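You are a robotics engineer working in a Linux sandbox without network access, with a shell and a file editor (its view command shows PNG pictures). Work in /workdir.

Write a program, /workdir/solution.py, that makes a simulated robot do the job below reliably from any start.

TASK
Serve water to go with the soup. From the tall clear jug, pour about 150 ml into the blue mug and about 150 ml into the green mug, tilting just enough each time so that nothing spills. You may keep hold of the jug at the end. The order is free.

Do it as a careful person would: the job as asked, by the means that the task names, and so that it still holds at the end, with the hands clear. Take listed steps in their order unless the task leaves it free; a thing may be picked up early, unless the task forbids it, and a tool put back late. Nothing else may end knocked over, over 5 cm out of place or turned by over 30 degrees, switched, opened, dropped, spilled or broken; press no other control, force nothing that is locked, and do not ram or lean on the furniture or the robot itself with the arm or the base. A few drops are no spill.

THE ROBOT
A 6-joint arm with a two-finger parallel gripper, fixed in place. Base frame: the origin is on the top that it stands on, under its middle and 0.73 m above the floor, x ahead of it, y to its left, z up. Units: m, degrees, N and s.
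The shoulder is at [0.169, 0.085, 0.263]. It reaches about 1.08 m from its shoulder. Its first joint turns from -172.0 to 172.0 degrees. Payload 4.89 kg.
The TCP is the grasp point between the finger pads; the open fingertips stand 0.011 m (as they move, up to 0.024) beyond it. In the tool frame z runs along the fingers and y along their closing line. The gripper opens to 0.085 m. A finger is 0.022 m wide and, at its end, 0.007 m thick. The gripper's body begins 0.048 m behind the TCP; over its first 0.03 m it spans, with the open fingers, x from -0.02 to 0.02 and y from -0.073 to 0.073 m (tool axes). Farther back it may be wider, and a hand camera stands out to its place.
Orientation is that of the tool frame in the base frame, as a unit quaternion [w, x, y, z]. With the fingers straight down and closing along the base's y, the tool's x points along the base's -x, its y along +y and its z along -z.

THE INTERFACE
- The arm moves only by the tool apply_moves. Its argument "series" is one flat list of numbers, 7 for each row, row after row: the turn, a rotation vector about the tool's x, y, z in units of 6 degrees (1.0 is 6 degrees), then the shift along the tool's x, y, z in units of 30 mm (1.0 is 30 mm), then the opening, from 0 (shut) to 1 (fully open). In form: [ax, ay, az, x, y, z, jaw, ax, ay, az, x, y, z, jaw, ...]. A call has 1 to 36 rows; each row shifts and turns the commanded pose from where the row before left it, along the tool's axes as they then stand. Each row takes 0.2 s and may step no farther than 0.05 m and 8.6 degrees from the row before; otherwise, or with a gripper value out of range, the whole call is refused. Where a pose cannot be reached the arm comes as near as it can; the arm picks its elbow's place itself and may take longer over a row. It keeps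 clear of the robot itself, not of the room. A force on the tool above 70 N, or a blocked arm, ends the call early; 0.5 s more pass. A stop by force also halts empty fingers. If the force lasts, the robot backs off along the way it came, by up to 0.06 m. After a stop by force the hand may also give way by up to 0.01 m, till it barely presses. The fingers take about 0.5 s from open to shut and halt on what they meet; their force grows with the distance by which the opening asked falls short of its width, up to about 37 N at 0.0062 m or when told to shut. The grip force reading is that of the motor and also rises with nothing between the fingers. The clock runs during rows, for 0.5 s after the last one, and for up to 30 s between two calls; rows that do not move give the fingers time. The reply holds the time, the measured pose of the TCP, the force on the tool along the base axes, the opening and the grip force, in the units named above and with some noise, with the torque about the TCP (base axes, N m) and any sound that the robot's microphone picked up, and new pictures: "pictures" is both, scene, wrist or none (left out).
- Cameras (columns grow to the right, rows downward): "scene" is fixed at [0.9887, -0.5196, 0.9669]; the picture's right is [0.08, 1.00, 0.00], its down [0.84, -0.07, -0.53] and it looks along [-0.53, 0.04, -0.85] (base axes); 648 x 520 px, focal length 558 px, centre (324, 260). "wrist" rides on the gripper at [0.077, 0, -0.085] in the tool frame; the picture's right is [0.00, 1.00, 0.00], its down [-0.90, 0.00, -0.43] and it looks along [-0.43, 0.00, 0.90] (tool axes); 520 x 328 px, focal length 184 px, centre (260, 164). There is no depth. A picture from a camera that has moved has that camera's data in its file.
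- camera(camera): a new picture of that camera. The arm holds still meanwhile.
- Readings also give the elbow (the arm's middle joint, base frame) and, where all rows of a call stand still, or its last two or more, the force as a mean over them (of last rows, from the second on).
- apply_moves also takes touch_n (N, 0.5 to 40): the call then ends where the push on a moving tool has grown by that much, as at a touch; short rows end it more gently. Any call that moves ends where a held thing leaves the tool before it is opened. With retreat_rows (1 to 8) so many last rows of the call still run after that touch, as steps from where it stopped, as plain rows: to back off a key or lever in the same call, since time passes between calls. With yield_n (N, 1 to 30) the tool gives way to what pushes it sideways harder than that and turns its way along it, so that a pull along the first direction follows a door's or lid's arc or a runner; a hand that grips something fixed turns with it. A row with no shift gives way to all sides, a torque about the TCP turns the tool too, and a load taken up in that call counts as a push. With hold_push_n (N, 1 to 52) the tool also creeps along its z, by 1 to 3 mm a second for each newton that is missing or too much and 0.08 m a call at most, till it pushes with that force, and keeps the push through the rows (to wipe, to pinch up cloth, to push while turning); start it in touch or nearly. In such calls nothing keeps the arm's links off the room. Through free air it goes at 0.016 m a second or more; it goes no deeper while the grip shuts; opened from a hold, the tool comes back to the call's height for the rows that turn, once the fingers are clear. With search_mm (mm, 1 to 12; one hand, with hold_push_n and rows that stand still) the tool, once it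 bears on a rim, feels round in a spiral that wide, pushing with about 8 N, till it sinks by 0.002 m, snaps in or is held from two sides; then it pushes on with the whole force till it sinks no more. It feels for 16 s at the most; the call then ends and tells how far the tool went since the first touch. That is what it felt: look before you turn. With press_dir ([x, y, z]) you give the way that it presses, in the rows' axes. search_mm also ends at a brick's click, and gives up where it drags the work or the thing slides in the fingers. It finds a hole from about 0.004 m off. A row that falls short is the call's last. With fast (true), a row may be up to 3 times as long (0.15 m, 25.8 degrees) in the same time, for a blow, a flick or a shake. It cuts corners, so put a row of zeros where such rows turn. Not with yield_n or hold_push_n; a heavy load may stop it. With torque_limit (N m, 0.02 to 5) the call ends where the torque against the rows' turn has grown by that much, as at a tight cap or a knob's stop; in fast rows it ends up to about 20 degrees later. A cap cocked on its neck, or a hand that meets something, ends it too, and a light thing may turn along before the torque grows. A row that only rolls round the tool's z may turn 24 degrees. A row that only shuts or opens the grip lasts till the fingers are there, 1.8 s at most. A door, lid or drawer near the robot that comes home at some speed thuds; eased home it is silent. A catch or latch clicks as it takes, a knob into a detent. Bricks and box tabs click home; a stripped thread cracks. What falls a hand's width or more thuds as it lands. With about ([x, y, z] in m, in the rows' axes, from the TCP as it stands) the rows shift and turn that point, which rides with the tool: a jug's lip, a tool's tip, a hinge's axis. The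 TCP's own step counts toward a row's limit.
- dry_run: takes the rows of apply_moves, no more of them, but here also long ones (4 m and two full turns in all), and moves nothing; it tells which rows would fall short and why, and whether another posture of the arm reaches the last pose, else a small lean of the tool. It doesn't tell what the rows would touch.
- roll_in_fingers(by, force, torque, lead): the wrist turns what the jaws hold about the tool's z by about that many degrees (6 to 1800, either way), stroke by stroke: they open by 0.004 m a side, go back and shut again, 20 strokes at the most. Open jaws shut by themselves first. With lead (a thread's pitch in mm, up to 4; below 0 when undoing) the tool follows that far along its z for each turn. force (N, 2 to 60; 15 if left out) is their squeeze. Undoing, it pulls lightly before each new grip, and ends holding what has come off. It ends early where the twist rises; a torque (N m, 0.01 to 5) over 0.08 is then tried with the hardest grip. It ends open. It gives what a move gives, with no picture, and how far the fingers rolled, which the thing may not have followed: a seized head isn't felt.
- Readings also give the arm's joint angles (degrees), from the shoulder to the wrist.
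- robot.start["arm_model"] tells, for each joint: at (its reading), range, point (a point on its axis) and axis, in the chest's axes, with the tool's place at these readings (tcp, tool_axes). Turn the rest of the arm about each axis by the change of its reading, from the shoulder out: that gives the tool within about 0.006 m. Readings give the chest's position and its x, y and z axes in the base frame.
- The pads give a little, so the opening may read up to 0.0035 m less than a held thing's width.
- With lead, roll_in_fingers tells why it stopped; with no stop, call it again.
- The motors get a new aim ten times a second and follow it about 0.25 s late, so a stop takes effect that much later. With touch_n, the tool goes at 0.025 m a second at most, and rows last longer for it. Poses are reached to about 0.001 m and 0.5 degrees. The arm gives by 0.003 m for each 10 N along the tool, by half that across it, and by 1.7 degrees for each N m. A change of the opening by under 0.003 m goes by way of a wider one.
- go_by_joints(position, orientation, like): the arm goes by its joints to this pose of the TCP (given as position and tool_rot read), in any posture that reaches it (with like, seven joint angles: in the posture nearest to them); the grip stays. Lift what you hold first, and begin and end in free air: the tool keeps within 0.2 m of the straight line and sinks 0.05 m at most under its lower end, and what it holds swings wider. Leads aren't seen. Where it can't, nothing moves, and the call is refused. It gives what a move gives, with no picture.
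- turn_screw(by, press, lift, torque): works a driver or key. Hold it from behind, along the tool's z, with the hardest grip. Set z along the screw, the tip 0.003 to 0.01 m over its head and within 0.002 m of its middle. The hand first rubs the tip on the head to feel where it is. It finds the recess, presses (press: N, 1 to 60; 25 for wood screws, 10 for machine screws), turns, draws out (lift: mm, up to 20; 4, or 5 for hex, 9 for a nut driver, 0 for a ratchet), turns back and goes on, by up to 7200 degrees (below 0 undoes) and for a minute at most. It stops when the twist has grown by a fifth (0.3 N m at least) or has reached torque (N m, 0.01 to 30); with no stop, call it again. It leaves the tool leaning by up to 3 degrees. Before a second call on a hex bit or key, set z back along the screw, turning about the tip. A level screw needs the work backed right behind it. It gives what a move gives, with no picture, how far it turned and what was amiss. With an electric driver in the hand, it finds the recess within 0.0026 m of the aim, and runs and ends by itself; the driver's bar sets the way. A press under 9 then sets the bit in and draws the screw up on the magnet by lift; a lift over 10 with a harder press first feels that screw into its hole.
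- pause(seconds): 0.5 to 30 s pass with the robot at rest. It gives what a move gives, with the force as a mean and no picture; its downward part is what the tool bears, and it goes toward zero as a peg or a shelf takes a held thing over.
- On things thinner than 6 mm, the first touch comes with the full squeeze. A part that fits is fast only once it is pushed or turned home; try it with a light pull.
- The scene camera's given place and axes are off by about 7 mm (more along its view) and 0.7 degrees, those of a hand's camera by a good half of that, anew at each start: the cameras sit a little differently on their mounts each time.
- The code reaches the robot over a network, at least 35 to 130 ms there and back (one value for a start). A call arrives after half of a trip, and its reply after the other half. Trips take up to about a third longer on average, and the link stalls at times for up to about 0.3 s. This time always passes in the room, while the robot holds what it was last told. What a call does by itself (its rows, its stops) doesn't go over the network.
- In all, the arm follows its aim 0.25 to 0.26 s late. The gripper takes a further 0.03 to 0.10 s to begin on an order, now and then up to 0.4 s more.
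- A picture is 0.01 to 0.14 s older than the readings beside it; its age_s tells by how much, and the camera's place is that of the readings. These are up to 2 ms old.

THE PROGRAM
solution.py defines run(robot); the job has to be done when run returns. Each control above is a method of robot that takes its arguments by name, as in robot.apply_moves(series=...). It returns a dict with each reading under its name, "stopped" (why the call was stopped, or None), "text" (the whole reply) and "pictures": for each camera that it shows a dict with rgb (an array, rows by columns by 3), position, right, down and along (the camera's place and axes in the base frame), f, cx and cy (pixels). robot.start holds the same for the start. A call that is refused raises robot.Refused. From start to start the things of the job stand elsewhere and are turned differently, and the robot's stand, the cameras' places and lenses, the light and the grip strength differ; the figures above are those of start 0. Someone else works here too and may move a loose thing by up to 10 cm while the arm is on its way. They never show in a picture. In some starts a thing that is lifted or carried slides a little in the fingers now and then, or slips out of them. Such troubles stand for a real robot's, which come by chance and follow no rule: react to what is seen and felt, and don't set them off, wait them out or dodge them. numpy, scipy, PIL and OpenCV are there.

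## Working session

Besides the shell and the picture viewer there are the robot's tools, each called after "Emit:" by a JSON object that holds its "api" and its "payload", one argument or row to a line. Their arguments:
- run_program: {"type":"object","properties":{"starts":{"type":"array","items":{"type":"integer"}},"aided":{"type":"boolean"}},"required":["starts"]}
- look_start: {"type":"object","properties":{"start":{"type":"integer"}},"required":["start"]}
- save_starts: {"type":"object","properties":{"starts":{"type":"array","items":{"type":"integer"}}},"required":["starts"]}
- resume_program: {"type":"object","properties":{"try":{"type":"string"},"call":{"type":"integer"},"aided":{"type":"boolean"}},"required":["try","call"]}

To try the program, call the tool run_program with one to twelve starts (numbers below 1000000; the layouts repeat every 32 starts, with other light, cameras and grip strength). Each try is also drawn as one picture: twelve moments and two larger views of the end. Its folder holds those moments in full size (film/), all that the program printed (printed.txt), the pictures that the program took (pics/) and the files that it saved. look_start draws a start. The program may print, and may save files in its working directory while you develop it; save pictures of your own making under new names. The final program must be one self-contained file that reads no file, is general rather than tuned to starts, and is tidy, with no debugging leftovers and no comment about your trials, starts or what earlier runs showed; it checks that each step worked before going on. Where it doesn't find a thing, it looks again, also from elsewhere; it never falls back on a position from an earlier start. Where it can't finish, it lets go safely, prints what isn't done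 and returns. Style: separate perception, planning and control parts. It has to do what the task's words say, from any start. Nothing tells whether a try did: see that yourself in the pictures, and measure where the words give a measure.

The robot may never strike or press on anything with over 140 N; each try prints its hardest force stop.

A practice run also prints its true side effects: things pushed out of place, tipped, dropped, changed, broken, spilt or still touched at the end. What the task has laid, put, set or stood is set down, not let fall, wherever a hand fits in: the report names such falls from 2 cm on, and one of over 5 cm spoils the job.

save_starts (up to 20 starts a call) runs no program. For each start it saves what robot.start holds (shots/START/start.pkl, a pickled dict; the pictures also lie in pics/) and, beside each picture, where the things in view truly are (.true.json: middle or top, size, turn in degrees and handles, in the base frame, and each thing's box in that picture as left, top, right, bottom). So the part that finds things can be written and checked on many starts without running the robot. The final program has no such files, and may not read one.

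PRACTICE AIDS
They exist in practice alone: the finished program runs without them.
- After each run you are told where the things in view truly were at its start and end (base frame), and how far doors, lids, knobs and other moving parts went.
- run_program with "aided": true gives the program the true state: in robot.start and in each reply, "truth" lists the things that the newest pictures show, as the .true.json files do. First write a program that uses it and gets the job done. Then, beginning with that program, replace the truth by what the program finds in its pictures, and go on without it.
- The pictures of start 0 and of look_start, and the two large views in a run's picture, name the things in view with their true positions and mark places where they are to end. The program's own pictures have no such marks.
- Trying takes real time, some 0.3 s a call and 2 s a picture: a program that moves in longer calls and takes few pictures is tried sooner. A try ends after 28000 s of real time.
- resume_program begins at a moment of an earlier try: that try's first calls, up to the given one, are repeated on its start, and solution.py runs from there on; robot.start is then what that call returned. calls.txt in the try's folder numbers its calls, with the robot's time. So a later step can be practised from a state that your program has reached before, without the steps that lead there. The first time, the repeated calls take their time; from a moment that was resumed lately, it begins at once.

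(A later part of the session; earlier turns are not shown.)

```bash
cd /workdir && cat src/30_planning.py
```

```text
# ======================================================================================================
# Planning
# ======================================================================================================

HOOK_POINT = np.array([0.105, 0.0, 0.140])      # where the strap is clamped, in the jug's frame
SHOVE_TILT = 8.0                                # the jug stands on its front edge alone
LANDING_TILT = 34.0                             # it leaves and meets the table
CARRY_TILT = 44.0                               # it nearly balances in the hand
CARRY_HEIGHT = 0.125                            # of its lowest point
TRAVEL_Z = 0.38                                 # the empty hand is clear of everything


@dataclass(frozen=True, eq=False)
class Grip:
    """A way of holding the jug's handle."""
    pose: np.ndarray        # the tool in the jug's frame
    branch: str
    opening: float          # of the fingers on their way in
    gap: float              # between the fingers on the handle


def hook(side):
    """One finger through the loop from this side, the hand level and its camera up: firm enough to pour with."""
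    return Grip(frame(HOOK_POINT, side * Y, Z) @ shift(0.005 * Z), LEVEL, 0.45, 0.015)


def dipped_hook(side, dip, camera):
    """The same from above at a slant, with the camera up or down: it reaches far, and over other things."""
    pose = shift((0.1035, 0, 0.130)) @ turn(X, -side * dip) @ frame(0 * Z, side * Y, camera * Z)
    return Grip(pose @ shift(-0.003 * Z), HANGING, 0.42, 0.015)


def pinch(side, lean):
    """The top of the handle between the pads, with the camera to this side and the hand leaning over the jug."""
    pose = shift((0.072 + 0.0003 * max(lean, 0), 0, 0.183)) @ turn(Y, -lean) @ frame(0 * Z, -Z, side * X)
    return Grip(pose @ shift(0.006 * Z), HANGING, 0.6, 0.022)


POURING_GRIPS = [hook(side) for side in (-1, 1)]
TURNING_GRIPS = ([pinch(side, lean) for lean in (0, 12, -15, 22, -30, -45) for side in (-1, 1)]
                 + [dipped_hook(side, dip, camera) for dip, camera in ((40, 1), (42, -1), (30, 1)) for side in (-1, 1)])


def tipped(stand, tilt, skid=0.0):
    """The jug that stood at this pose, tipped onto its front edge.

    With skid 0 that edge stays where it is; with skid 1 it slides back so that the handle rises straight up.
    """
    tilt = np.asarray(tilt, float)
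    rolled = shift(-Jug.FOOT * X) @ turn(Y, -tilt) @ shift(Jug.FOOT * X)
    back = skid * (HOOK_POINT[0] - place(rolled, HOOK_POINT[None])[..., 0, 0])
    return stand @ shift(back[..., None] * X) @ rolled


def raised(stand, share, skid=0.0):
    """The jug on its way up from its front edge (share 0) to where it is carried (share 1)."""
    share = np.asarray(share, float)
    tilt = np.interp(share, (0, 0.6), (LANDING_TILT, CARRY_TILT))
    handle = place(tipped(np.eye(4), LANDING_TILT, skid), HOOK_POINT[None])[0]
    rise = place(tipped(np.eye(4), tilt), HOOK_POINT[None])[..., 0, 2] + share * CARRY_HEIGHT
    return stand @ shift(handle[0] * X + rise[..., None] * Z) @ turn(Y, -tilt) @ shift(-HOOK_POINT)


def shoved(stand, swing, pull):
    """The standing jug after it has been swung round its front edge and drawn toward its handle."""
    return stand @ shift(-Jug.FOOT * X) @ turn(Z, swing) @ shift((Jug.FOOT + np.asarray(pull))[..., None] * X)


def pouring(mug, yaw, tilt):
    """The jug with its lip over the mug; the lip comes down as the jug is tilted."""
    tilt = np.asarray(tilt, float)
    drop = Jug.depth(tilt) + place(turn(Y, -tilt), Jug.LIP[None])[..., 0, 2]
    height = np.maximum(drop + np.interp(tilt, (CARRY_TILT, 64), (CARRY_HEIGHT, 0.068)), Mug.HEIGHT + 0.03)
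    return shift(mug) @ turn(Z, yaw) @ shift(0.008 * X + height[..., None] * Z) @ turn(Y, -tilt) @ shift(-Jug.LIP)


def swept(a, b, swing, pivot):
    """Poses from a to b that swing about the vertical while their point pivot goes straight."""
    start, end = place(a, pivot[None])[0], place(b, pivot[None])[0]
    rest = rotation_between(turn(Z, swing) @ a, b)
    t = np.linspace(0, 1, int(max(np.linalg.norm(end - start) / 0.03, abs(swing) / 6)) + 3)
    poses = shift(start + t[:, None] * (end - start))
    poses[:, :3, :3] = ((turn(Z, t * swing) @ a)[:, :3, :3]
                        @ Rotation.from_rotvec(t[:, None] * rest, degrees=True).as_matrix())
    return poses @ shift(-pivot)


def levelled(hold, grip, point):
    """The hold with its sideways lean left out, so that the hand stays level; this point of the jug keeps its place."""
    pitch = rotation_between(grip.pose, hold)[2]
    pose = grip.pose @ turn(Z, pitch)
    pose[:3, 3] = point - pose[:3, :3] @ place(np.linalg.inv(hold), point[None])[0]
    return pose


def survey_poses(arm, direction):
    """Poses from which the hand's camera looks down on a strip of the table that runs out from the robot."""
    out, left = heading(direction), heading(direction + 90)
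    stops = ((0.42, 0.10, 0), (0.62, 0.10, 0), (0.82, 0.08, 15), (0.82, -0.08, 15), (0.62, -0.10, 0), (0.42, -0.10, 0))
    return [frame(arm.shoulder * (X + Y) + far * out + aside * left + TRAVEL_Z * Z,
                  np.tan(np.radians(lean)) * out - Z, np.sign(aside) * left) for far, aside, lean in stops]


def close_looks(arm, centre):
    """Two poses from which the hand's camera looks down at the rim of a jug that stands here."""
    direction = bearing(centre - arm.shoulder)
    poses = []
    for side in (-1, 1):
        leaning = [frame(centre + Jug.HEIGHT * Z, np.tan(np.radians(lean)) * heading(direction) - Z,
                         side * heading(direction + 90)) @ shift((-0.045, 0, -0.13)) for lean in range(0, 50, 5)]
        poses += [pose for pose in leaning if arm.joints(pose, HANGING)[2] > 25][:1]
    return poses


def cylinder_distance(points, x, y, radius, height):
    out, over = np.hypot(points[..., 0] - x, points[..., 1] - y) - radius, points[..., 2] - height
    return np.hypot(np.maximum(out, 0), np.maximum(over, 0)) + np.minimum(np.maximum(out, over), 0)


def distance_between(a, b):
    """The least distance between two sets of spheres."""
    apart = np.linalg.norm(a[..., :, None, :3] - b[..., None, :, :3], axis=-1)
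    return (apart - a[..., :, None, 3] - b[..., None, :, 3]).min(axis=(-1, -2))


def cheapest(costs, count=None):
    """The indices of the lowest finite costs, the lowest first."""
    costs = np.asarray(costs, float)
    order = np.argsort(costs)[:count]
    return order[costs[order] < np.inf]


class Room:
    """What stands where, as distances that spheres (x, y, z, radius) keep from it."""

    def __init__(self, world, arm):
        grid = self.grid = world.grid
        self.cylinders = [(*centre[:2], Tumbler.RADIUS + 0.003, Tumbler.HEIGHT) for centre in world.tumblers]
        for colour, centre in world.mugs.items():
            yaw = world.handles.get(colour)
            handle = (centre, Mug.REACH) if yaw is None else (centre + (Mug.REACH - 0.024) * heading(yaw), 0.026)
            self.cylinders += [(*centre[:2], Mug.RADIUS + 0.002, Mug.HEIGHT), (*handle[0][:2], handle[1], 0.087)]
        self.cylinders.append((*arm.MAST, 2.0))
        levels = np.arange(32) * grid.cell
        solid = ndimage.grey_dilation(world.clutter, size=3)[..., None] > levels + 0.005
        self.field = ndimage.distance_transform_edt(~solid, sampling=grid.cell) if solid.any() else solid + 1.0
        self.plate = arm.PLATE
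        self.inland = ndimage.distance_transform_edt(world.table, sampling=grid.cell)

    def distance(self, spheres):
        """The least distance from the things on the table and the robot's stand, for each set of spheres."""
        points, radii = spheres[..., :3], spheres[..., 3]
        cells = np.concatenate([self.grid.index(points), points[None, ..., 2] / self.grid.cell])
        least = ndimage.map_coordinates(self.field, cells, order=1, mode="nearest") - self.grid.cell / 2
        for cylinder in self.cylinders:
            least = np.minimum(least, cylinder_distance(points, *cylinder))
        outside = np.maximum(self.plate[0] - points, points - self.plate[1])
        least = np.minimum(least, np.linalg.norm(np.maximum(outside, 0), axis=-1))
        return (least - radii).min(axis=-1)

    def from_edge(self, poses):
        """How far the poses' origins lie inside the table's edge."""
        return ndimage.map_coordinates(self.inland, self.grid.index(poses[..., :3, 3]), order=1)


@dataclass(frozen=True, eq=False)
class Lift:
    """The jug is taken up for pouring."""
    grip: Grip
    skid: float


@dataclass(frozen=True, eq=False)
class Shove:
    """The jug is tipped onto its front edge, swung round that edge or drawn back on it, and left standing."""
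    grip: Grip
    swing: float
    pull: float


class Planner:
    """Chooses grips, places and headings by a cost that is 0 with room to spare and infinite without room."""
    MARGIN = 0.008
    APPROACH = 0.05
    SKIDS = (0.5, 1.0, 0.0)
    HULL = Jug.hull()

    def __init__(self, arm, world):
        self.arm, self.world, self.room = arm, world, Room(world, arm)
        self.column = chain(arm.shoulder - 0.13 * Z, arm.shoulder, 0.075, 3)
        self._headings = {}

    # ---- costs of paths (..., poses, 4, 4) ----

    def joint_slack(self, q, branch):
        """Degrees that are left to the joints' limits and to the postures in which the arm loses a freedom."""
        to_limits = np.minimum(q - self.arm.limits[:, 0], self.arm.limits[:, 1] - q).min(axis=-1) - 3.0
        bent_wrist = 160.0 - np.abs(q[..., 4]) if branch == LEVEL else 72.0 - np.abs(q[..., 4] - 90.0)
        return np.nan_to_num(np.min([to_limits, q[..., 2] - 12.0, bent_wrist], axis=0), nan=-1.0)

    def clearance(self, q, held=None, stand=None):
        """The room that is left round the arm and the held jug, or with the jug standing at stand."""
        upper, fore, wrist, hand = self.arm.spheres(q)
        limbs = np.concatenate([fore, wrist, hand], axis=-2)
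        body = np.concatenate([upper, np.broadcast_to(self.column, upper.shape[:-2] + self.column.shape)], axis=-2)
        rooms = [self.room.distance(limbs), (limbs[..., 2] - limbs[..., 3]).min(axis=-1),
                 distance_between(hand, body), distance_between(wrist, self.column),
                 distance_between(hand[..., 3:, :], fore)]
        if held is not None:
            jug = carry_spheres(held, self.HULL)
            rooms += [self.room.distance(jug), distance_between(jug[..., ::3, :], np.concatenate([body, fore], -2))]
        if stand is not None:
            local = carry_spheres(np.linalg.inv(stand), limbs)
            body = (cylinder_distance(local, 0, 0, 0.055, Jug.HEIGHT) - local[..., 3]).min(axis=-1)
            rooms.append(2.5 * np.minimum(body, distance_between(local, self.HULL[-5:])))  # its place is well known
        return np.min(rooms, axis=0)

    def cost(self, tools, branch, held=None, stand=None):
        q = self.arm.joints(tools, branch)
        slack = self.joint_slack(q, branch).min(axis=-1)
        usable = (slack > 0) & ~(np.abs(np.diff(q, axis=-2)) > 150).any(axis=(-1, -2))
        room = np.zeros(slack.shape)
        if usable.any():
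            extras = [None if x is None else np.broadcast_to(x, tools.shape)[usable] for x in (held, stand)]
            room[usable] = self.clearance(q[usable], *extras).min(axis=-1) - self.MARGIN
        tight = np.maximum(1 - room / 0.025, 0) ** 2 + 0.6 * np.maximum(1 - slack / 18, 0) ** 2
        return np.where(room > 0, tight, np.inf)

    def carry_cost(self, jugs, grip):
        return self.cost(jugs @ grip.pose, grip.branch, held=jugs)

    # ---- reaching the handle, lifting the jug and setting it down ----

    def ready_pose(self, stand, grip):
        """Where the open hand waits before the handle."""
        return stand @ grip.pose @ shift(-self.APPROACH * Z)

    def overhead_pose(self, ready, grip):
        """Where the hand is clear of everything, above the ready pose and well within reach."""
        inward = unit((self.arm.shoulder - ready[..., :3, 3]) * (X + Y))
        wrist = ready[..., :3, 3] - self.arm.hand * ready[..., :3, 2] - self.arm.shoulder
        rise = (TRAVEL_Z - ready[..., 2:3, 3]) * Z
        stretch = np.linalg.norm(wrist + rise, axis=-1, keepdims=True) - (0.77 if grip.branch == LEVEL else 0.87)
        return shift(rise + 1.2 * np.maximum(stretch, 0) * inward) @ ready

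    def reach_cost(self, stands, grip):
        """For jugs standing at these poses: the cost of coming down to the handle, or of leaving it."""
        ready = self.ready_pose(stands, grip)
        overhead = self.overhead_pose(ready, grip)
        coming = np.stack([overhead + (ready - overhead) * t for t in (0, 0.5, 0.75)], axis=-3)
        entering = np.stack([overhead, ready, stands @ grip.pose], axis=-3)
        return np.maximum(self.cost(coming, grip.branch, stand=stands[..., None, :, :]),
                          self.cost(entering, grip.branch))

    def lift_cost(self, stands, grip, skid):
        stands = stands[..., None, :, :]
        jugs = np.concatenate([tipped(stands, np.array([0.25, 0.6]) * LANDING_TILT, skid),
                               raised(stands, np.array([0, 0.25, 0.5, 1]), skid)], axis=-3)
        return self.carry_cost(jugs, grip)

    def transfers(self, a, b):
        """Ways of the level hand from pose a to pose b."""
        q = self.arm.joints(np.array([a, b]), LEVEL)
        swing = np.diff(q[:, 0] + q[:, 4])[0]
        return [] if np.isnan(swing) else [swept(a, b, swing, -back * Z) for back in (0.0, 0.12, self.arm.hand)]

    def transfer(self, a, b, hold):
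        """The hand's best way from a to b with the jug held (hold: the tool in its frame), and that way's cost."""
        ways = self.transfers(a, b)
        costs = [0.05 * k + self.cost(way, LEVEL, held=way @ np.linalg.inv(hold)) for k, way in enumerate(ways)]
        for k in cheapest(costs, 1):
            crossing = np.abs(self.arm.joints(ways[k], LEVEL)[:, 4]).min() < 8
            return ways[k], costs[k] + 0.4 * crossing + len(ways[k]) / 60
        return None, np.inf

    def set_down(self, jug, grip):
        """A place for the jug that is now carried at this pose, or None."""
        spots = shift(self.world.grid.points[::3, ::3].reshape(-1, 3))
        spots = spots[self.room.from_edge(spots) > 0.11]
        spots = spots[self.room.distance(carry_spheres(spots, chain(0.01 * Z, 0.09 * Z, 0.06, 3))) > 0.03]
        stands = (spots[:, None] @ turn(Z, np.arange(0.0, 360.0, 15.0))).reshape(-1, 4, 4)
        effort = (np.linalg.norm((stands[:, :3, 3] - jug[:3, 3])[:, :2], axis=1) / 0.8
                  + np.abs(wrap(bearing(stands[:, :3, 1]) - bearing(jug[:3, 1]))) / 250)
        options = []
        for chunk in np.array_split(np.argsort(effort), len(effort) // 400 + 1):
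            if options and effort[chunk[0]] > min(total for total, _ in options):
                break
            costs = 2 * self.lift_cost(stands[chunk], grip, 0.0)
            costs[costs < np.inf] += 2 * self.reach_cost(stands[chunk[costs < np.inf]], grip)
            for k in cheapest(costs + effort[chunk], 3):
                way_cost = self.transfer(jug @ grip.pose, raised(stands[chunk[k]], 1.0) @ grip.pose, grip.pose)[1]
                options.append((costs[k] + effort[chunk[k]] + way_cost / 2, stands[chunk[k]]))
        return next((options[k][1] for k in cheapest([total for total, _ in options], 1)), None)

    # ---- pouring ----

    def headings(self, colour, grip):
        """The jug's headings from which this mug can be served, and their costs."""
        if (colour, grip) not in self._headings:
            mug, yaws = self.world.mugs[colour], np.arange(0.0, 360.0, 10.0)
            jugs = pouring(mug, yaws[:, None], np.array([CARRY_TILT, 54, 64, 72, 82, 92]))
            costs = self.carry_cost(jugs, grip)
            yaws, jugs, costs = (x[costs < np.inf] for x in (yaws, jugs, costs))
            q = self.arm.joints(jugs[:, 2] @ grip.pose, LEVEL)
            sight = chain(mug + 0.05 * Z, self.world.lookout, 0.03, 30)
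            hidden = distance_between(np.concatenate(self.arm.spheres(q), axis=-2), sight) < 0
            self._headings[colour, grip] = yaws, 2 * costs + 0.8 * hidden + np.where(np.abs(q[:, 4]) < 15, np.inf, 0)
        return self._headings[colour, grip]

    def heading_for(self, colour, jug, grip):
        """The heading for pouring into this mug, with the jug now carried at this pose, and its cost."""
        yaws, costs = self.headings(colour, grip)
        best = None, np.inf
        for k in cheapest(costs + np.abs(wrap(yaws + 90 - bearing(jug[:3, 1]))) / 200, 10):
            if costs[k] < best[1]:
                over = pouring(self.world.mugs[colour], yaws[k], CARRY_TILT)
                total = costs[k] + self.transfer(jug @ grip.pose, over @ grip.pose, grip.pose)[1]
                best = min(best, (yaws[k], total), key=lambda rated: rated[1])
        return best

    def first_mug(self, colours, jug, grip):
        return min(colours, key=lambda colour: self.heading_for(colour, jug, grip)[1])

    def serving_cost(self, grip, colours):
        """What the harder of these mugs costs with this grip."""
        return max(self.headings(colour, grip)[1].min(initial=np.inf) for colour in colours)

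    # ---- what to do with the standing jug ----

    def lifts(self, stands, colours):
        """For each standing pose: the cost of the best lift, and that lift."""
        lifts = [Lift(grip, skid) for grip in POURING_GRIPS for skid in self.SKIDS]
        reach = {grip: self.reach_cost(stands, grip) for grip in POURING_GRIPS}
        costs = np.full((len(lifts), len(stands)), np.inf)
        for k, lift in enumerate(lifts):
            ok = reach[lift.grip] < np.inf
            worst = np.maximum(reach[lift.grip][ok], self.lift_cost(stands[ok], lift.grip, lift.skid))
            costs[k, ok] = 2 * worst + 0.1 * self.SKIDS.index(lift.skid) + 0.6 * self.serving_cost(lift.grip, colours)
        return costs.min(axis=0), [lifts[k] for k in costs.argmin(axis=0)]

    def shoves(self, stand):
        """The shoves that the jug at this pose can be given, each with its best grip: (cost, shove)."""
        legs = [np.linspace((0, 0), end, n) for end, n in (((200, 0), 21), ((-200, 0), 21), ((0, 0.16), 9))]
        grips = [(grip, self.reach_cost(stand, grip)) for grip in TURNING_GRIPS]
        safe_from_edge = min(0.085, self.room.from_edge(stand[None])[0] - 0.003)
        found = []
        for leg in legs:
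            goals = shoved(stand, *leg.T)
            jugs = tipped(goals[:, None], np.array([0, SHOVE_TILT]))
            totals = np.full((len(grips), len(leg)), np.inf)
            for g, (grip, first) in enumerate(grips):
                if first == np.inf:
                    continue
                roll = self.arm.joints(jugs[:, 1] @ grip.pose, grip.branch)[:, 5]
                barred = (np.abs(np.diff(roll, prepend=roll[0])) > 150) | (self.room.from_edge(goals) < safe_from_edge)
                costs = np.maximum.accumulate(np.where(barred, np.inf, np.maximum(first, self.carry_cost(jugs, grip))))
                ok = costs < np.inf
                totals[g, ok] = np.maximum(costs[ok], self.reach_cost(goals[ok], grip)) + 0.015 * g
            efforts = 0.6 + totals.min(axis=0) + np.abs(leg) @ (1 / 400, 3.0)
            found += [(efforts[k], Shove(TURNING_GRIPS[totals[:, k].argmin()], *leg[k])) for k in cheapest(efforts) if k]
        return found

    def next_step(self, colours):
        """A Lift, or the first of the Shoves that lead to one, or None."""
        (least,), (step,) = self.lifts(self.world.jug[None], colours)
        fringe, tried = [(0.0, self.world.jug, None)], []
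        while fringe and len(tried) < (6 if least < np.inf else 60):
            spent, stand, first = fringe.pop(int(np.argmin([node[0] for node in fringe])))
            outline = place(stand, np.array([-Jug.FOOT * X, 0.03 * X]))
            if spent + 0.6 >= least or any(np.abs(outline - other).max() < 0.03 for other in tried):
                continue
            tried.append(outline)
            nodes = [(spent + cost, shoved(stand, shove.swing, shove.pull), first or shove)
                     for cost, shove in self.shoves(stand)]
            rests = self.lifts(np.reshape([node[1] for node in nodes], (-1, 4, 4)), colours)[0]
            for (cost, _, shove), rest in zip(nodes, rests):
                if cost + rest < least:
                    least, step = cost + rest, shove
            fringe += nodes
        return step if least < np.inf else None
```

```bash
cd /workdir && cat src/40_control.py src/50_job.py dev/tail.py dev/make.sh
```

```text
# ======================================================================================================
# Control
# ======================================================================================================

class Trouble(Exception):
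    """A step has not worked; the job can go on from a safe state."""


class Arm:
    """The robot's controls, in poses of the tool."""
    ROWS = 36

    def __init__(self, robot):
        self.robot, self.reply = robot, robot.start
        self.model = ArmModel(robot.start)
        self.aim, self.jaw = self.pose, 1.0

    @property
    def pose(self):
        return tool_pose(self.reply)

    @property
    def gap(self):
        return self.reply["finger_gap"]

    @property
    def force(self):
        return np.array(self.reply.get("mean force", self.reply["contact_force"]))

    def send(self, poses, **options):
        """One call with a row for each pose; False if it was stopped or fell short."""
        series = []
        for pose in poses:
            step = self.aim[:3, :3].T @ (pose[:3, 3] - self.aim[:3, 3])
            series += [*rotation_between(self.aim, pose) / 6.0, *step / 0.03, self.jaw]
            self.aim = pose
        self.reply = self.robot.apply_moves(series=[float(x) for x in series], **options)
        arrived = (not self.reply["stopped"] and np.linalg.norm(self.pose[:3, 3] - self.aim[:3, 3]) < 0.012
                   and np.linalg.norm(rotation_between(self.pose, self.aim)) < 4.0)
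        if not arrived:
            self.aim = self.pose
        return arrived

    def glide(self, poses, speed=0.09, spin=20.0, check=None, **options):
        """Goes through the poses in stretches that start and end slowly, at these speeds (a second) at most."""
        poses = np.concatenate([[self.aim], np.reshape(poses, (-1, 4, 4))])
        rows = [max(np.linalg.norm(b[:3, 3] - a[:3, 3]) / speed, np.linalg.norm(rotation_between(a, b)) / spin, 1e-4)
                / 0.2 * np.pi / 2 for a, b in zip(poses, poses[1:])]
        marks = np.r_[0, np.cumsum(rows)]
        ends = np.linspace(0, marks[-1], int(marks[-1] / (self.ROWS - 2)) + 2)
        for start, end in zip(ends, ends[1:]):
            arrived = self.send(along(poses, marks, start + (end - start) * ease(int(end - start) + 2)), **options)
            if check:
                check()
            if not arrived:
                raise Trouble(f"the hand was held up ({self.reply['stopped'] or 'it fell short'})")

    def feel(self, goal, push, step=0.005):
        """Goes straight to the goal, slowly; False if it touched something on the way."""
        start = self.aim
        count = int(max(np.linalg.norm(goal[:3, 3] - start[:3, 3]) / step,
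                        np.linalg.norm(rotation_between(start, goal)) / 3.0)) + 1
        poses = along([start, goal], (0, count), np.arange(1, count + 1))
        return all(self.send(poses[k:k + self.ROWS], touch_n=push) for k in range(0, count, self.ROWS))

    def jump(self, goal, branch):
        """Goes by the joints from one high pose to another."""
        like = self.model.joints(goal, branch)
        try:
            self.reply = self.robot.go_by_joints(
                position=goal[:3, 3].tolist(), like=np.insert(like, 2, 0.0).tolist(),
                orientation=np.roll(Rotation.from_matrix(goal[:3, :3]).as_quat(), 1).tolist())
        except self.robot.Refused as refusal:
            raise Trouble(f"the arm can't go there ({refusal})") from None
        self.aim = self.pose
        if self.reply["stopped"] or np.abs(joint_readings(self.reply) - like).max() > 12:
            raise Trouble("the arm has not reached the posture")

    def set_jaw(self, opening, rows=2):
        self.jaw = opening
        self.send([self.aim] * rows)

    def look(self, pictures="both"):
        self.send([self.aim] * 2, pictures=pictures)
        return self.reply

    def load(self, seconds):
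        """The mean weight (N) on the hand over this time."""
        self.reply = self.robot.pause(seconds=seconds)
        return -self.force[2]


# ======================================================================================================
# The job
# ======================================================================================================

class GiveUp(Exception):
    """The job can't be finished."""


class Job:
    WEIGHING_TILT = 58.0
    TOLERANCE = 12.0

    def __init__(self, robot):
        self.arm = Arm(robot)
        self.eyes = Eyes(self.arm.model)
        self.served = dict.fromkeys(COLOURS, 0.0)
        self.grip = None        # while the hand is down at the handle
        self.hold = None        # the tool in the jug's frame, while the fingers are shut on the handle
        self.aloft = False      # the jug is off the table
        self._planner = None

    @property
    def world(self):
        return self.eyes.world

    @property
    def planner(self):
        if self._planner is None or self._planner.world is not self.world:
            self._planner = Planner(self.arm.model, self.world)
        return self._planner

    @property
    def unserved(self):
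        return [colour for colour in COLOURS if self.served[colour] < PORTION - self.TOLERANCE]

    @property
    def held_jug(self):
        return self.arm.aim @ np.linalg.inv(self.hold)

    def serve(self):
        self.survey()
        for _ in range(12):
            step = self.planner.next_step(self.unserved)
            if step is None:
                raise GiveUp("there is no room to take the jug")
            try:
                self.take(step.grip)
                if isinstance(step, Shove):
                    self.shove(step)
                else:
                    self.lift(step)
                    while self.unserved:
                        self.fill(self.planner.first_mug(self.unserved, self.held_jug, self.grip))
            except Trouble as trouble:
                print(f"Starting again, as {trouble}.")
            self.let_go()
            if not self.unserved:
                return
            self.look_again()
        raise GiveUp("too many steps have failed")

    # ---- looking ----

    def look_from(self, poses):
        replies = []
        for pose in poses:
            try:
                self.arm.jump(pose, HANGING)
            except Trouble:
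                continue
            replies.append(self.arm.look("wrist"))
        return replies

    def survey(self):
        """Maps the table, from more and more sides until all is found, and looks closely at the jug."""
        middle = self.eyes.glance(self.arm.look("scene"))
        for aside in ([0], [-15, 15], [-40, 0, 40]):
            poses = [pose for angle in aside
                     for pose in survey_poses(self.arm.model, bearing(middle - self.arm.model.shoulder) + angle)]
            missing = self.eyes.map(self.look_from(poses) + [self.arm.look("scene")], middle)
            if not missing and self.look_closely():
                return
        raise GiveUp(f"{' and '.join(missing) or 'the jug'} can't be found")

    def look_closely(self):
        """Places the jug exactly, following it if it turns out to stand elsewhere; False if it isn't seen."""
        for _ in range(3):
            before = self.world.jug[:3, 3]
            replies = self.look_from(close_looks(self.arm.model, before)) + [self.arm.look("scene")]
            self.eyes.follow_mugs(replies[-1])
            if not self.eyes.place_jug(*replies):
                return False
            if np.linalg.norm(self.world.jug[:3, 3] - before) < 0.04:
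                break
        return True

    def look_again(self):
        if not self.look_closely():
            self.survey()

    # ---- handling the jug ----

    def take(self, grip):
        """Comes down to the handle, making sure that nothing has been moved meanwhile, and shuts on it."""
        arm, stand = self.arm, self.world.jug
        ready = self.planner.ready_pose(stand, grip)
        overhead = self.planner.overhead_pose(ready, grip)
        arm.jump(overhead, grip.branch)
        arm.jaw = grip.opening
        arm.glide(along([overhead, ready], (0, 1), 0.3))
        self.grip = grip
        for goal, push in ((ready, 5.0), (stand @ grip.pose, 5.0)):
            reply = arm.look()
            if self.eyes.jug_has_moved(reply):
                raise Trouble("the jug has been moved")
            if self.eyes.follow_mugs(reply)[1] and self.planner.reach_cost(stand, grip) == np.inf:
                raise Trouble("a mug has been moved into the hand's way")
            if not arm.feel(goal, push):
                raise Trouble("the hand has touched something on its way to the handle")
        arm.set_jaw(grip.opening - 0.2, 1)
        arm.set_jaw(0.0, 5)
        if abs(arm.gap - grip.gap) > 0.005 or np.linalg.norm(arm.force) > 12:
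            raise Trouble("the fingers have not shut on the handle as they should")
        self.hold = grip.pose

    def check_grip(self):
        if self.arm.gap < 0.004:
            self.hold, self.aloft = None, False
            raise Trouble("the handle has slipped out of the fingers")

    def move_jug(self, jugs, hold=None, **pace):
        self.arm.glide(jugs @ (self.hold if hold is None else hold), check=self.check_grip, **pace)

    def shove(self, step):
        stand = self.world.jug
        self.move_jug(tipped(stand, np.linspace(0, SHOVE_TILT, 3)), speed=0.03)
        stretches = int(max(abs(step.swing) / 25, step.pull / 0.05)) + 1
        for shares in np.linspace(np.arange(stretches), np.arange(stretches) + 1, 6).T / stretches:
            stands = shoved(stand, shares * step.swing, shares * step.pull)
            self.move_jug(tipped(stands, SHOVE_TILT), speed=0.04)
            self.eyes.world = replace(self.world, jug=stands[-1])
            if np.linalg.norm(self.arm.force) > 22:
                raise Trouble("the jug has met something")

    def lift(self, step):
        stand = self.world.jug
        for tilts in np.linspace((0, LANDING_TILT / 2), (LANDING_TILT / 2, LANDING_TILT), 5).T:
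            self.move_jug(tipped(stand, tilts, step.skid), speed=0.04, spin=9.0)
        self.aloft = True
        self.move_jug(raised(stand, np.linspace(0, 1, 11), step.skid), speed=0.06, spin=9.0)
        if self.arm.load(1.0) < Jug.EMPTY_WEIGHT:
            raise Trouble("the hand doesn't bear the jug's weight")
        self.look_at_hold()

    def look_at_hold(self):
        """Finds how the jug now lies in the fingers; returns the mugs that are seen and those that have moved."""
        reply = self.arm.look()
        self.check_grip()
        self.hold = self.eyes.hold(reply, self.hold)
        return self.eyes.follow_mugs(reply)

    def carry_to(self, jug, point):
        """Carries the jug to a pose; this point of it comes to its place exactly."""
        way, _ = self.planner.transfer(self.arm.aim, jug @ levelled(self.hold, self.grip, point), self.hold)
        if way is None:
            raise Trouble("there is no room to carry the jug there")
        self.arm.glide(way, check=self.check_grip)

    def set_down(self):
        """Lowers the tilted jug at a free place until its front edge bears."""
        arm, edge = self.arm, -Jug.FOOT * X
        self.look_at_hold()
        stand = self.planner.set_down(self.held_jug, self.grip)
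        if stand is None:
            raise GiveUp("there is no place to set the jug down")
        self.carry_to(raised(stand, 1.0), edge)
        self.look_at_hold()
        hold = levelled(self.hold, self.grip, edge)
        self.move_jug(raised(stand, np.linspace(1, 0.25, 7)), hold, speed=0.05, spin=9.0)
        if arm.feel(shift(-0.02 * Z) @ tipped(stand, LANDING_TILT) @ hold, 4.0, step=0.002):
            raise GiveUp("the jug doesn't meet the table")
        self.aloft = False
        self.eyes.world = replace(self.world, jug=stand)
        self.hold = np.linalg.inv(tipped(stand, LANDING_TILT)) @ arm.aim

    def stand_up(self):
        """Rolls the jug back from its front edge until the table bears all of it."""
        arm, jug = self.arm, self.held_jug
        tilt = tilt_of(jug)
        stand = jug @ np.linalg.inv(tipped(np.eye(4), tilt))
        stops = np.linspace(tilt, 0, int(tilt / 7) + 2)
        for start, end in zip(stops, stops[1:]):
            self.move_jug(tipped(stand, np.linspace(start, end, 4)), speed=0.04, spin=9.0)
            load = arm.load(0.5)
            if end > 0 and load < 2.0:
                stand = shift(0.00015 * (3.0 - load) * Z) @ stand
        for _ in range(6):
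            if abs(load) < 2.0:
                break
            arm.glide(shift(-np.clip(0.0003 * load, -0.002, 0.002) * Z) @ arm.aim)
            load = arm.load(0.5)
        self.eyes.world = replace(self.world, jug=standing(*stand[:2, 3], bearing(stand[:3, 0])))

    def let_go(self):
        """From whatever state: stands the jug up, opens the fingers and takes the hand up out of the way."""
        arm, grip = self.arm, self.grip
        if grip is None:
            return
        for step, needed in ((self.set_down, lambda: self.aloft), (self.stand_up, lambda: self.hold is not None)):
            try:
                if needed():
                    step()
            except Trouble as trouble:
                if self.aloft:
                    raise GiveUp(str(trouble)) from None
                print(f"Letting go early, as {trouble}.")
        if arm.gap > 0.004 and arm.jaw < grip.opening:
            for opening in (grip.gap / 0.085 + 0.05, grip.opening - 0.08):
                arm.set_jaw(opening, 3)
        self.hold = self.grip = None
        ready = self.planner.ready_pose(self.world.jug, grip)
        back = np.clip((arm.aim[:3, 3] - ready[:3, 3]) @ arm.aim[:3, 2], 0.0, 0.08) if arm.aim[2, 3] < 0.27 else 0.0
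        out = arm.aim @ shift(-back * Z)
        arm.glide(out, speed=0.05)
        arm.glide(self.planner.overhead_pose(out, grip))

    # ---- pouring ----

    def pour_to(self, colour, yaw, tilt, spin=9.0):
        """Tilts the jug about its lip over the mug."""
        tilts = np.linspace(tilt_of(self.held_jug), tilt, 6)[1:]
        self.move_jug(pouring(self.world.mugs[colour], yaw, tilts), levelled(self.hold, self.grip, Jug.LIP),
                      speed=0.06, spin=spin)

    def come_over(self, colour):
        """Brings the lip over the mug, which is looked at last of all; returns the jug's heading."""
        for _ in range(4):
            yaw, _ = self.planner.heading_for(colour, self.held_jug, self.grip)
            if yaw is None:
                raise Trouble(f"there is no room to bring the jug to the {colour} mug")
            self.carry_to(pouring(self.world.mugs[colour], yaw, CARRY_TILT), Jug.LIP)
            seen, moved = self.look_at_hold()
            if not moved:
                return yaw
        raise Trouble(f"the {colour} mug doesn't stay in its place")

    def fill(self, colour):
        """Pours in small steps of tilt, weighing what has left the jug."""
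        arm, yaw = self.arm, self.come_over(colour)
        self.pour_to(colour, yaw, self.WEIGHING_TILT)
        full = arm.load(15.0) + self.served[colour] * NEWTONS_PER_ML
        self.look_at_hold()
        volume = (full - Jug.EMPTY_WEIGHT) / NEWTONS_PER_ML - self.served[colour]
        tilt = Jug.spilling_tilt(volume) - 2.0
        try:
            for _ in range(3):
                self.pour_to(colour, yaw, tilt - 2.0)
                while tilt < 92.0:
                    self.pour_to(colour, yaw, tilt, spin=2.0)
                    lacking = PORTION - self.served[colour]
                    self.served[colour] = (full - arm.load(2.5 if lacking > 70 else 5.0)) / NEWTONS_PER_ML
                    lacking = PORTION - self.served[colour]
                    if lacking < 10.0:
                        break
                    tilt += np.clip(0.55 * lacking / Jug.ML_PER_DEGREE, 0.25, 1.3)
                self.pour_to(colour, yaw, self.WEIGHING_TILT)
                self.served[colour] = (full - arm.load(15.0)) / NEWTONS_PER_ML
                if colour not in self.unserved:
                    return
            raise GiveUp("the jug gives no more water")
        finally:
            if self.hold is not None:
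                self.pour_to(colour, yaw, CARRY_TILT)


def run(robot):
    job = Job(robot)
    try:
        job.serve()
    except (GiveUp, Trouble, robot.Refused) as reason:
        print(f"Stopping, as {reason}.")
        try:
            job.let_go()
        except (GiveUp, Trouble, robot.Refused) as reason:
            print(f"The jug could not be put down and left, as {reason}.")
    for colour, amount in job.served.items():
        print(f"The {colour} mug has had {amount:.0f} ml" + (": not done." if colour in job.unserved else "."))


# ---- development harness ----
import pickle,time,builtins,traceback,functools
_LOG=open('out.txt','w'); _L=[]; _EV=[]; _T0=time.monotonic()
def print(*a,**k): builtins.print(*a,file=_LOG,flush=True)
def _truth_jug(r):
    j=[t for t in r.get('truth',[]) if t['name']=='water jug']
    if not j: return None
    j=j[0]; c,h=np.array(j['centre']),np.array(j['handles'][0]); C,H=np.array([0.0238,0,0.105]),np.array([0.1048,0,0.134])
    def pose(v): return shift(v[:3])@turn(Z,v[3])@turn(Y,-v[4])@turn(X,v[5])
    def res(v):
        T=pose(v); p=place(T,np.array([C,H]))
        return np.r_[(p[0]-c)/0.0004,(p[1]-h)/0.0004,(tilt_of(T)-j['tilt'])/0.4,wrap(bearing(T[:3,0])-j['yaw'])/0.4,v[5]/1.5]
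    return pose(least_squares(res,np.r_[c-[0,0,0.08],j['yaw'],j['tilt'],0.]).x)
class _R:
    def __init__(s,r): s.r=r; s.start=r.start; s.Refused=r.Refused; _L.append(r.start); s.job=None
    def __getattr__(s,n):
        def f(**k):
            r=getattr(s.r,n)(**k); j=s.job
            _L.append(dict(r,call=n,args=k,hold=j.hold,aloft=j.aloft,aim=j.arm.aim,mounts=j.eyes.mounts,grip=None if j.grip is None else j.grip.pose))
            if r.get('stopped'): print('   stopped:',r['stopped'][:120])
            return r
        return f
def _trace(cls,name):
    f=getattr(cls,name)
    @functools.wraps(f)
    def g(self,*a,**k):
        show=lambda x: ('%s(%s)'%(type(x).__name__,','.join(show(v) for v in vars(x).values())) if isinstance(x,(Lift,Shove)) else 'G%d'%(POURING_GRIPS+TURNING_GRIPS).index(x) if isinstance(x,Grip) else '%.2f'%x if isinstance(x,float) else x if isinstance(x,str) else '.')
        print('#%d t=%.0f real=%d %s'%(len(_L)-1,_L[-1]['time'],time.monotonic()-_T0,name),*map(show,a))
        return f(self,*a,**k)
    setattr(cls,name,g)
for _n in ('survey','look_closely','take','shove','lift','fill','come_over','set_down','stand_up','let_go'): _trace(Job,_n)
if TRUE_HOLD:
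    def _hold(self,reply,last):
        J=_truth_jug(reply); return last if J is None else np.linalg.inv(J)@tool_pose(reply)
    Eyes.hold=_hold
_run=run; _init=Job.__init__
def _jinit(self,robot): _init(self,robot); robot.job=self
Job.__init__=_jinit
def run(robot):
    R=_R(robot)
    try: _run(R)
    except Exception: print(traceback.format_exc()); builtins.print('CRASH')
    finally:
        pickle.dump(_L,open('log.pkl','wb')); w=R.job.world
        if w is not None: pickle.dump({**vars(w),'grid':vars(w.grid)},open('world.pkl','wb'))
        builtins.print(' '.join('%.0f'%v for v in R.job.served.values()))
cd /workdir; cat src/*.py > solution.py
if [ "$1" != final ]; then echo "TRUE_HOLD=${1:-False}" >> solution.py; cat dev/tail.py >> solution.py; fi
python -c "import ast;ast.parse(open('solution.py').read())"
```

```bash
cd /workdir && cat dev/lib.py dev/a1.py dev/a2.py dev/q3.py dev/q4.py dev/all32.sh; ls runs | tail -40; ls runs/012_start5 runs/012_start5/film | head -60
```

```text
import sys,pickle,json,glob,time
sys.path.insert(0,'/workdir/dev')
for _f in sorted(glob.glob('/workdir/src/*.py')): exec(compile(open(_f).read(),_f,'exec'))
from vis import hcat,save
def truth_of(things):
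    out={}; mugs=[]
    for t in things:
        if t['name']=='mug': mugs.append((np.array(t['centre'])*[1,1,0]-0.019*heading(t['yaw']),t['yaw']))
        if t['name']=='water jug': out['jug']=(np.array(t['centre'])*[1,1,0]-0.0238*heading(t['yaw']),t['yaw'])
    out['mugs']=mugs
    return out
def shot(s):
    st=pickle.load(open(f'/workdir/shots/{s}/start.pkl','rb'))
    return st,truth_of(json.load(open(glob.glob(f'/workdir/shots/{s}/pics/*scene.true.json')[0]))['things'])
def load(run): return pickle.load(open(f'/workdir/runs/{run}/log.pkl','rb'))
def survey_of(L,n=8):
    V=[]
    for r in L[1:]:
        for k,p in r.get('pictures',{}).items():
            V.append(View(k,p))
        if sum(v.name=='wrist' for v in V)>=n and any(v.name=='scene' for v in V): break
    return V
RUNS10=[f'010_start{s}' for s in (8,61,35,4,13,45,0,9,12,14,18,21)]
RUNS9=[f'009_start{s}' for s in (3,4,7,8,13,26,29,34,35,36,45,61)]
def dots(im,px,col=(0,255,0),r=0,scale=1):
    for p in px:
        cv2.circle(im,(int(round((p[0]+0.5)*scale-0.5)),int(round((p[1]+0.5)*scale-0.5))),r,col,-1)
import os
def calibrated(run):
    L=load(run); V=survey_of(L,8 if run[:3]=='010' else 6); f=f'/tmp/cal_{run}.pkl'
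    if not os.path.exists(f): pickle.dump(calibrate(V,Grid((-0.1,-1.2),(1.1,0.1),0.002)),open(f,'wb'))
    m=pickle.load(open(f,'rb'))
    for v in V: v.pose=v.stated@m[v.name]
    return L,V,m
def true_jug(r,guess=None):
    """jug pose from the truth; roll about its x axis from the bounding data"""
    j=[t for t in r['truth'] if t['name']=='water jug'][0]
    c,h=np.array(j['centre']),np.array(j['handles'][0]); C,H=np.array([0.0238,0,0.105]),np.array([0.1048,0,0.134])
    def pose(v): return shift(v[:3])@turn(Z,v[3])@turn(Y,-v[4])@turn(X,v[5])
    def res(v):
        T=pose(v); p=place(T,np.array([C,H]))
        return np.r_[(p[0]-c)/0.0004,(p[1]-h)/0.0004,(np.degrees(np.arccos(np.clip(T[2,2],-1,1)))-j['tilt'])/0.4,wrap(bearing(T[:3,0])-j['yaw'])/0.4,v[5]/1.5]
    return pose(least_squares(res,np.r_[c-[0,0,0.08],j['yaw'],j['tilt'],0.]).x)
def inhand(run):
    L,V,m=calibrated(run)
    return [(r,View('wrist',r['pictures']['wrist'],m['wrist']),true_jug(r)) for r in L if 'wrist' in r.get('pictures',{}) and 0.005<r['finger_gap']<0.019]
from lib import *
def tj(r):
    try: return true_jug(r)
    except (IndexError,KeyError): return None
def trace(run,a,b,every=1):
    L=load(run)
    for i,r in list(enumerate(L))[a:b:every]:
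        J=tj(r); T=tool_pose(r); o='%d t%.0f %s'%(i,r['time'],r.get('call','')[:5]+('*' if r.get('pictures') else ''))
        if J is not None and r.get('grip') is not None:
            H=np.linalg.inv(J)@T; o+=' tilt %.1f'%tilt_of(J)+' H'+str((H[:3,3]*1000).round().astype(int))+str(rotation_between(r['grip'],H).round().astype(int))
            if r['hold'] is not None: o+=' bel %.1f'%tilt_of(r['aim']@np.linalg.inv(r['hold']))
        print(o,'F',np.round(r.get('mean force',r['contact_force']),1),'T',np.round(r['wrist_torque'],2),'gap',r['finger_gap'],int(r['finger_force']))
if __name__=='__main__': trace(sys.argv[1],*map(int,sys.argv[2:]))
from a1 import *
for run in sys.argv[1:]:
    L=load(run); o=[]; last=None
    for i,r in enumerate(L):
        if r.get('grip') is None or r['hold'] is None or abs(r['grip'][2,2])>0.1: continue
        J=tj(r)
        if J is None: continue
        H=np.linalg.inv(J)@tool_pose(r); s=np.sign(r['grip'][1,2]); v=np.array([s*H[1,3]*1000,H[2,3]*1000,-s*rotation_between(r['grip'],H)[2],r['finger_force']])
        tq=-s*np.array(r['wrist_torque'])@tool_pose(r)[:3,2]
        if last is None or (np.abs(v-last)>[3,3,3,3.5]).any():
            o.append('t%d(%d°,%.2f) d%d z%d p%d F%d'%(r['time'],tilt_of(J),tq,*v.round())); last=v
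    print(run[4:],' | '.join(o[:11]))
from lib import *
import __main__; __main__.World=World; __main__.Grid=Grid
W=pickle.load(open('/tmp/w32.pkl','rb')); arm=ArmModel(shot(0)[0])
def name(g):
    if g.gap<0.02: return 'hook%s%.0f'%('R' if g.pose[1,2]<0 else 'L',np.degrees(np.arcsin(-g.pose[2,2])))+('' if g.pose[2,0]>0 else 'f')
    return 'pinch%+.0f/%+d'%(np.degrees(np.arcsin(g.pose[0,2])),np.sign(g.pose[0,0]))
def desc(J):
    d=J[:3,3]-arm.shoulder*[1,1,0]; return 'D%.2f rel%4.0f'%(np.linalg.norm(d),wrap(bearing(J[:3,0])-bearing(d)))
def solve(w,full=True):
    o=desc(w.jug); cols=['blue','green']
    for it in range(5):
        P=Planner(arm,w)
        if it==0: o+=' edge %.2f'%P.room.from_edge(w.jug[None])[0]+' serve '+','.join('%.1f'%P.serving_cost(g,cols) for g in POURING_GRIPS)
        s=P.next_step(cols)
        if s is None: return o+' FAIL'
        if isinstance(s,Lift):
            g=s.grip; o+=' => %s skid%.1f %.2f/%.2f'%(name(g),s.skid,P.reach_cost(w.jug,g),P.lift_cost(w.jug,g,s.skid))
            if not full: return o
            jug=raised(w.jug,1.,s.skid)
            for c in cols:
                y,cost=P.heading_for(c,jug,g)
                if y is None: return o+' NOWAY'
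                jug=pouring(w.mugs[c],y,CARRY_TILT); o+=' q5=%d(%.1f)'%(arm.joints(jug@g.pose,LEVEL)[4],cost)
            sd=P.set_down(jug,g); return o+' down '+(desc(sd)+' q5=%d'%arm.joints(sd@g.pose,LEVEL)[4] if sd is not None else 'NONE')
        w=replace(w,jug=shoved(w.jug,s.swing,s.pull)); o+=' -> %s %+.0f/%.2f %s'%(name(s.grip),s.swing,s.pull,desc(w.jug))
    return o+' LOOP'
if __name__=='__main__':
    for s in map(int,sys.argv[1:]):
        t=time.time(); print('%2d'%s,solve(W[s]),'%.0fs'%(time.time()-t),flush=True)
from q3 import *
def why(P,tools,br,held=None,stand=None):
    s=P; q=arm.joints(tools,br)
    if np.isnan(q).any(): return 'reach'+''.join(map(str,np.isnan(q[:,2]).astype(int)))
    upper, fore, wrist, hand = arm.spheres(q)
    limbs=np.concatenate([fore,wrist,hand],-2); body=np.concatenate([upper,np.broadcast_to(s.column,upper.shape[:-2]+s.column.shape)],-2)
    R=dict(fore=s.room.distance(fore),wrist=s.room.distance(wrist),hand=s.room.distance(hand),table=(limbs[...,2]-limbs[...,3]).min(-1),handbody=distance_between(hand,body),wristcol=distance_between(wrist,s.column),handfore=distance_between(hand[...,3:,:],fore))
    if held is not None:
        jug=carry_spheres(held,s.HULL); R.update(jug=s.room.distance(jug),jugarm=distance_between(jug,np.concatenate([body,fore],-2)))
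    if stand is not None:
        local=carry_spheres(np.linalg.inv(stand),limbs); R.update(stand=(cylinder_distance(local,0,0,0.055,0.21)-local[...,3]).min(-1),strap=distance_between(local,s.HULL[-5:]))
    o=['%s[%d] %.0f'%(k,v.argmin(),v.min()*1000) for k,v in R.items() if v.min()<0.012]
    lim=np.minimum(q-arm.limits[:,0],arm.limits[:,1]-q)
    o+=['q%d=%.0f'%(j+1,q[lim[:,j].argmin(),j]) for j in range(6) if lim[:,j].min()<(14 if j==4 else 5)]
    if q[:,2].min()<14:o.append('elbow %.0f'%q[:,2].min())
    if br!=LEVEL and (np.abs(q[:,4]-90)>70).any(): o.append('q5 %.0f'%q[np.abs(q[:,4]-90).argmax(),4])
    if (np.abs(np.diff(q,axis=0))>150).any(): o.append('jump')
    return ' '.join(o) or 'ok'
def draw(w,size=330):
    im=np.full((size,size,3),255,np.uint8); k=size/1.1
    f=lambda p:(int((0.15-p[1])*k),int((1.0-p[0])*k))
    for i,j in np.argwhere(w.table): cv2.circle(im,f(w.grid.points[i,j]),2,(250,225,235) if w.clutter[i,j]<0.01 else (150,150,150),-1)
    for c,col in zip(w.mugs.values(),[(0,0,255),(0,160,0)]): cv2.circle(im,f(c),int(0.039*k),col,-1); cv2.circle(im,f(c),int(0.078*k),col,1)
    for c in w.tumblers: cv2.circle(im,f(c),int(0.039*k),(0,0,0),1)
    J=w.jug; cv2.circle(im,f(J[:3,3]),int(0.058*k),(255,0,0),2); cv2.line(im,f(J[:3,3]),f(place(J,0.11*X[None])[0]),(255,0,0),3); cv2.circle(im,f(arm.shoulder),15,(0,0,0),-1)
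    return im
if __name__=='__main__':
  ims=[]
  for s in map(int,sys.argv[1:]):
    w=W[s]; P=Planner(arm,w); print('layout',s,desc(w.jug)); ims.append(draw(w)); cv2.putText(ims[-1],str(s),(5,20),0,0.7,(0,0,0),2)
    for k,g in enumerate(POURING_GRIPS+TURNING_GRIPS):
        J=w.jug
        if np.isnan(arm.joints(J@g.pose,g.branch)).any(): continue
        r=P.ready_pose(J,g); o=P.overhead_pose(r,g)
        c=why(P,np.array([o+(r-o)*t for t in(0,0.5,0.75)]),g.branch,stand=J)
        if 'table' in c: continue
        t='  %s come: %s | enter: %s'%(name(g),c,why(P,np.array([o,r,J@g.pose]),g.branch))
        if k<2:
            for skid in (0,0.5,1):
                lift=np.concatenate([tipped(J,np.array([0.25,0.6])*LANDING_TILT,skid),raised(J,np.array([0,0.25,0.5,1]),skid)]); t+=' | '+why(P,lift@g.pose,g.branch,lift)
        else: jugs=tipped(J,np.array([0,SHOVE_TILT])); t+=' | '+why(P,jugs@g.pose,g.branch,jugs)
        print(t)
    print('   pivots',sorted(int(p.swing) or float(p.pull) for c,p in P.shoves(J)))
  while len(ims)%3: ims.append(ims[0]*0)
  save(np.vstack([np.hstack(ims[i:i+3]) for i in range(0,len(ims),3)]),'../v/a.jpg')
cd /workdir/dev; export OMP_NUM_THREADS=1; (timeout 550 python q3.py $(seq 0 15) > /tmp/o1.txt &  timeout 550 python q3.py $(seq 16 31) > /tmp/o2.txt; wait); cat /tmp/o1.txt /tmp/o2.txt | cut -c1-220
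007_start66
008_start2
008_start98
009_start13
009_start26
009_start29
009_start3
009_start34
009_start35
009_start36
009_start4
009_start45
009_start61
009_start7
009_start8
010_start0
010_start12
010_start13
010_start14
010_start18
010_start21
010_start35
010_start4
010_start45
010_start61
010_start8
010_start9
011_start0
012_start0
012_start1
012_start11
012_start13
012_start16
012_start2
012_start23
012_start25
012_start27
012_start30
012_start5
012_start8
runs/012_start5:
calls.txt
film
film.png
log.pkl
out.txt
pics
printed.txt
solution.py
world.pkl

runs/012_start5/film:
00_0s.png
01_31s.png
02_44s.png
03_75s.png
04_101s.png
05_121s.png
06_168s.png
07_225s.png
08_298s.png
09_427s.png
10_455s.png
11_492s.png
```

```bash
cd /workdir && cat runs/012_start5/out.txt; export OMP_NUM_THREADS=1; python dev/a1.py runs/012_start5 20 75 2>&1 | cut -c1-220
```

```text
#0 t=0 real=0 survey
#14 t=23 real=43 look_closely
#19 t=38 real=63 take G7
#27 t=56 real=89 shove Shove(G7,-10.00,0.00)
#29 t=60 real=96 let_go
#29 t=60 real=96 stand_up
#37 t=75 real=113 look_closely
#42 t=85 real=132 take G0
#50 t=107 real=161 lift Lift(G0,1.00)
#55 t=121 real=189 fill blue
#55 t=121 real=189 come_over blue
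#78 t=213 real=1035 fill green
#78 t=213 real=1035 come_over green
Stopping, as the jug gives no more water.
#129 t=430 real=2256 let_go
#129 t=430 real=2256 set_down
   stopped: stopped in row 18: the force on the tool changed by as much as was asked; the commanded pose now lies on the row's line,
#136 t=464 real=2339 stand_up
The blue mug has had 159 ml.
The green mug has had 110 ml: not done.
Traceback (most recent call last):
  File "/workdir/dev/a1.py", line 13, in <module>
    if __name__=='__main__': trace(sys.argv[1],*map(int,sys.argv[2:]))
                             ~~~~~^^^^^^^^^^^^^^^^^^^^^^^^^^^^^^^^^^^^
  File "/workdir/dev/a1.py", line 6, in trace
    L=load(run)
  File "/workdir/dev/lib.py", line 15, in load
    def load(run): return pickle.load(open(f'/workdir/runs/{run}/log.pkl','rb'))
                                      ~~~~^^^^^^^^^^^^^^^^^^^^^^^^^^^^^^^^^^^^^
FileNotFoundError: [Errno 2] No such file or directory: '/workdir/runs/runs/012_start5/log.pkl'
```

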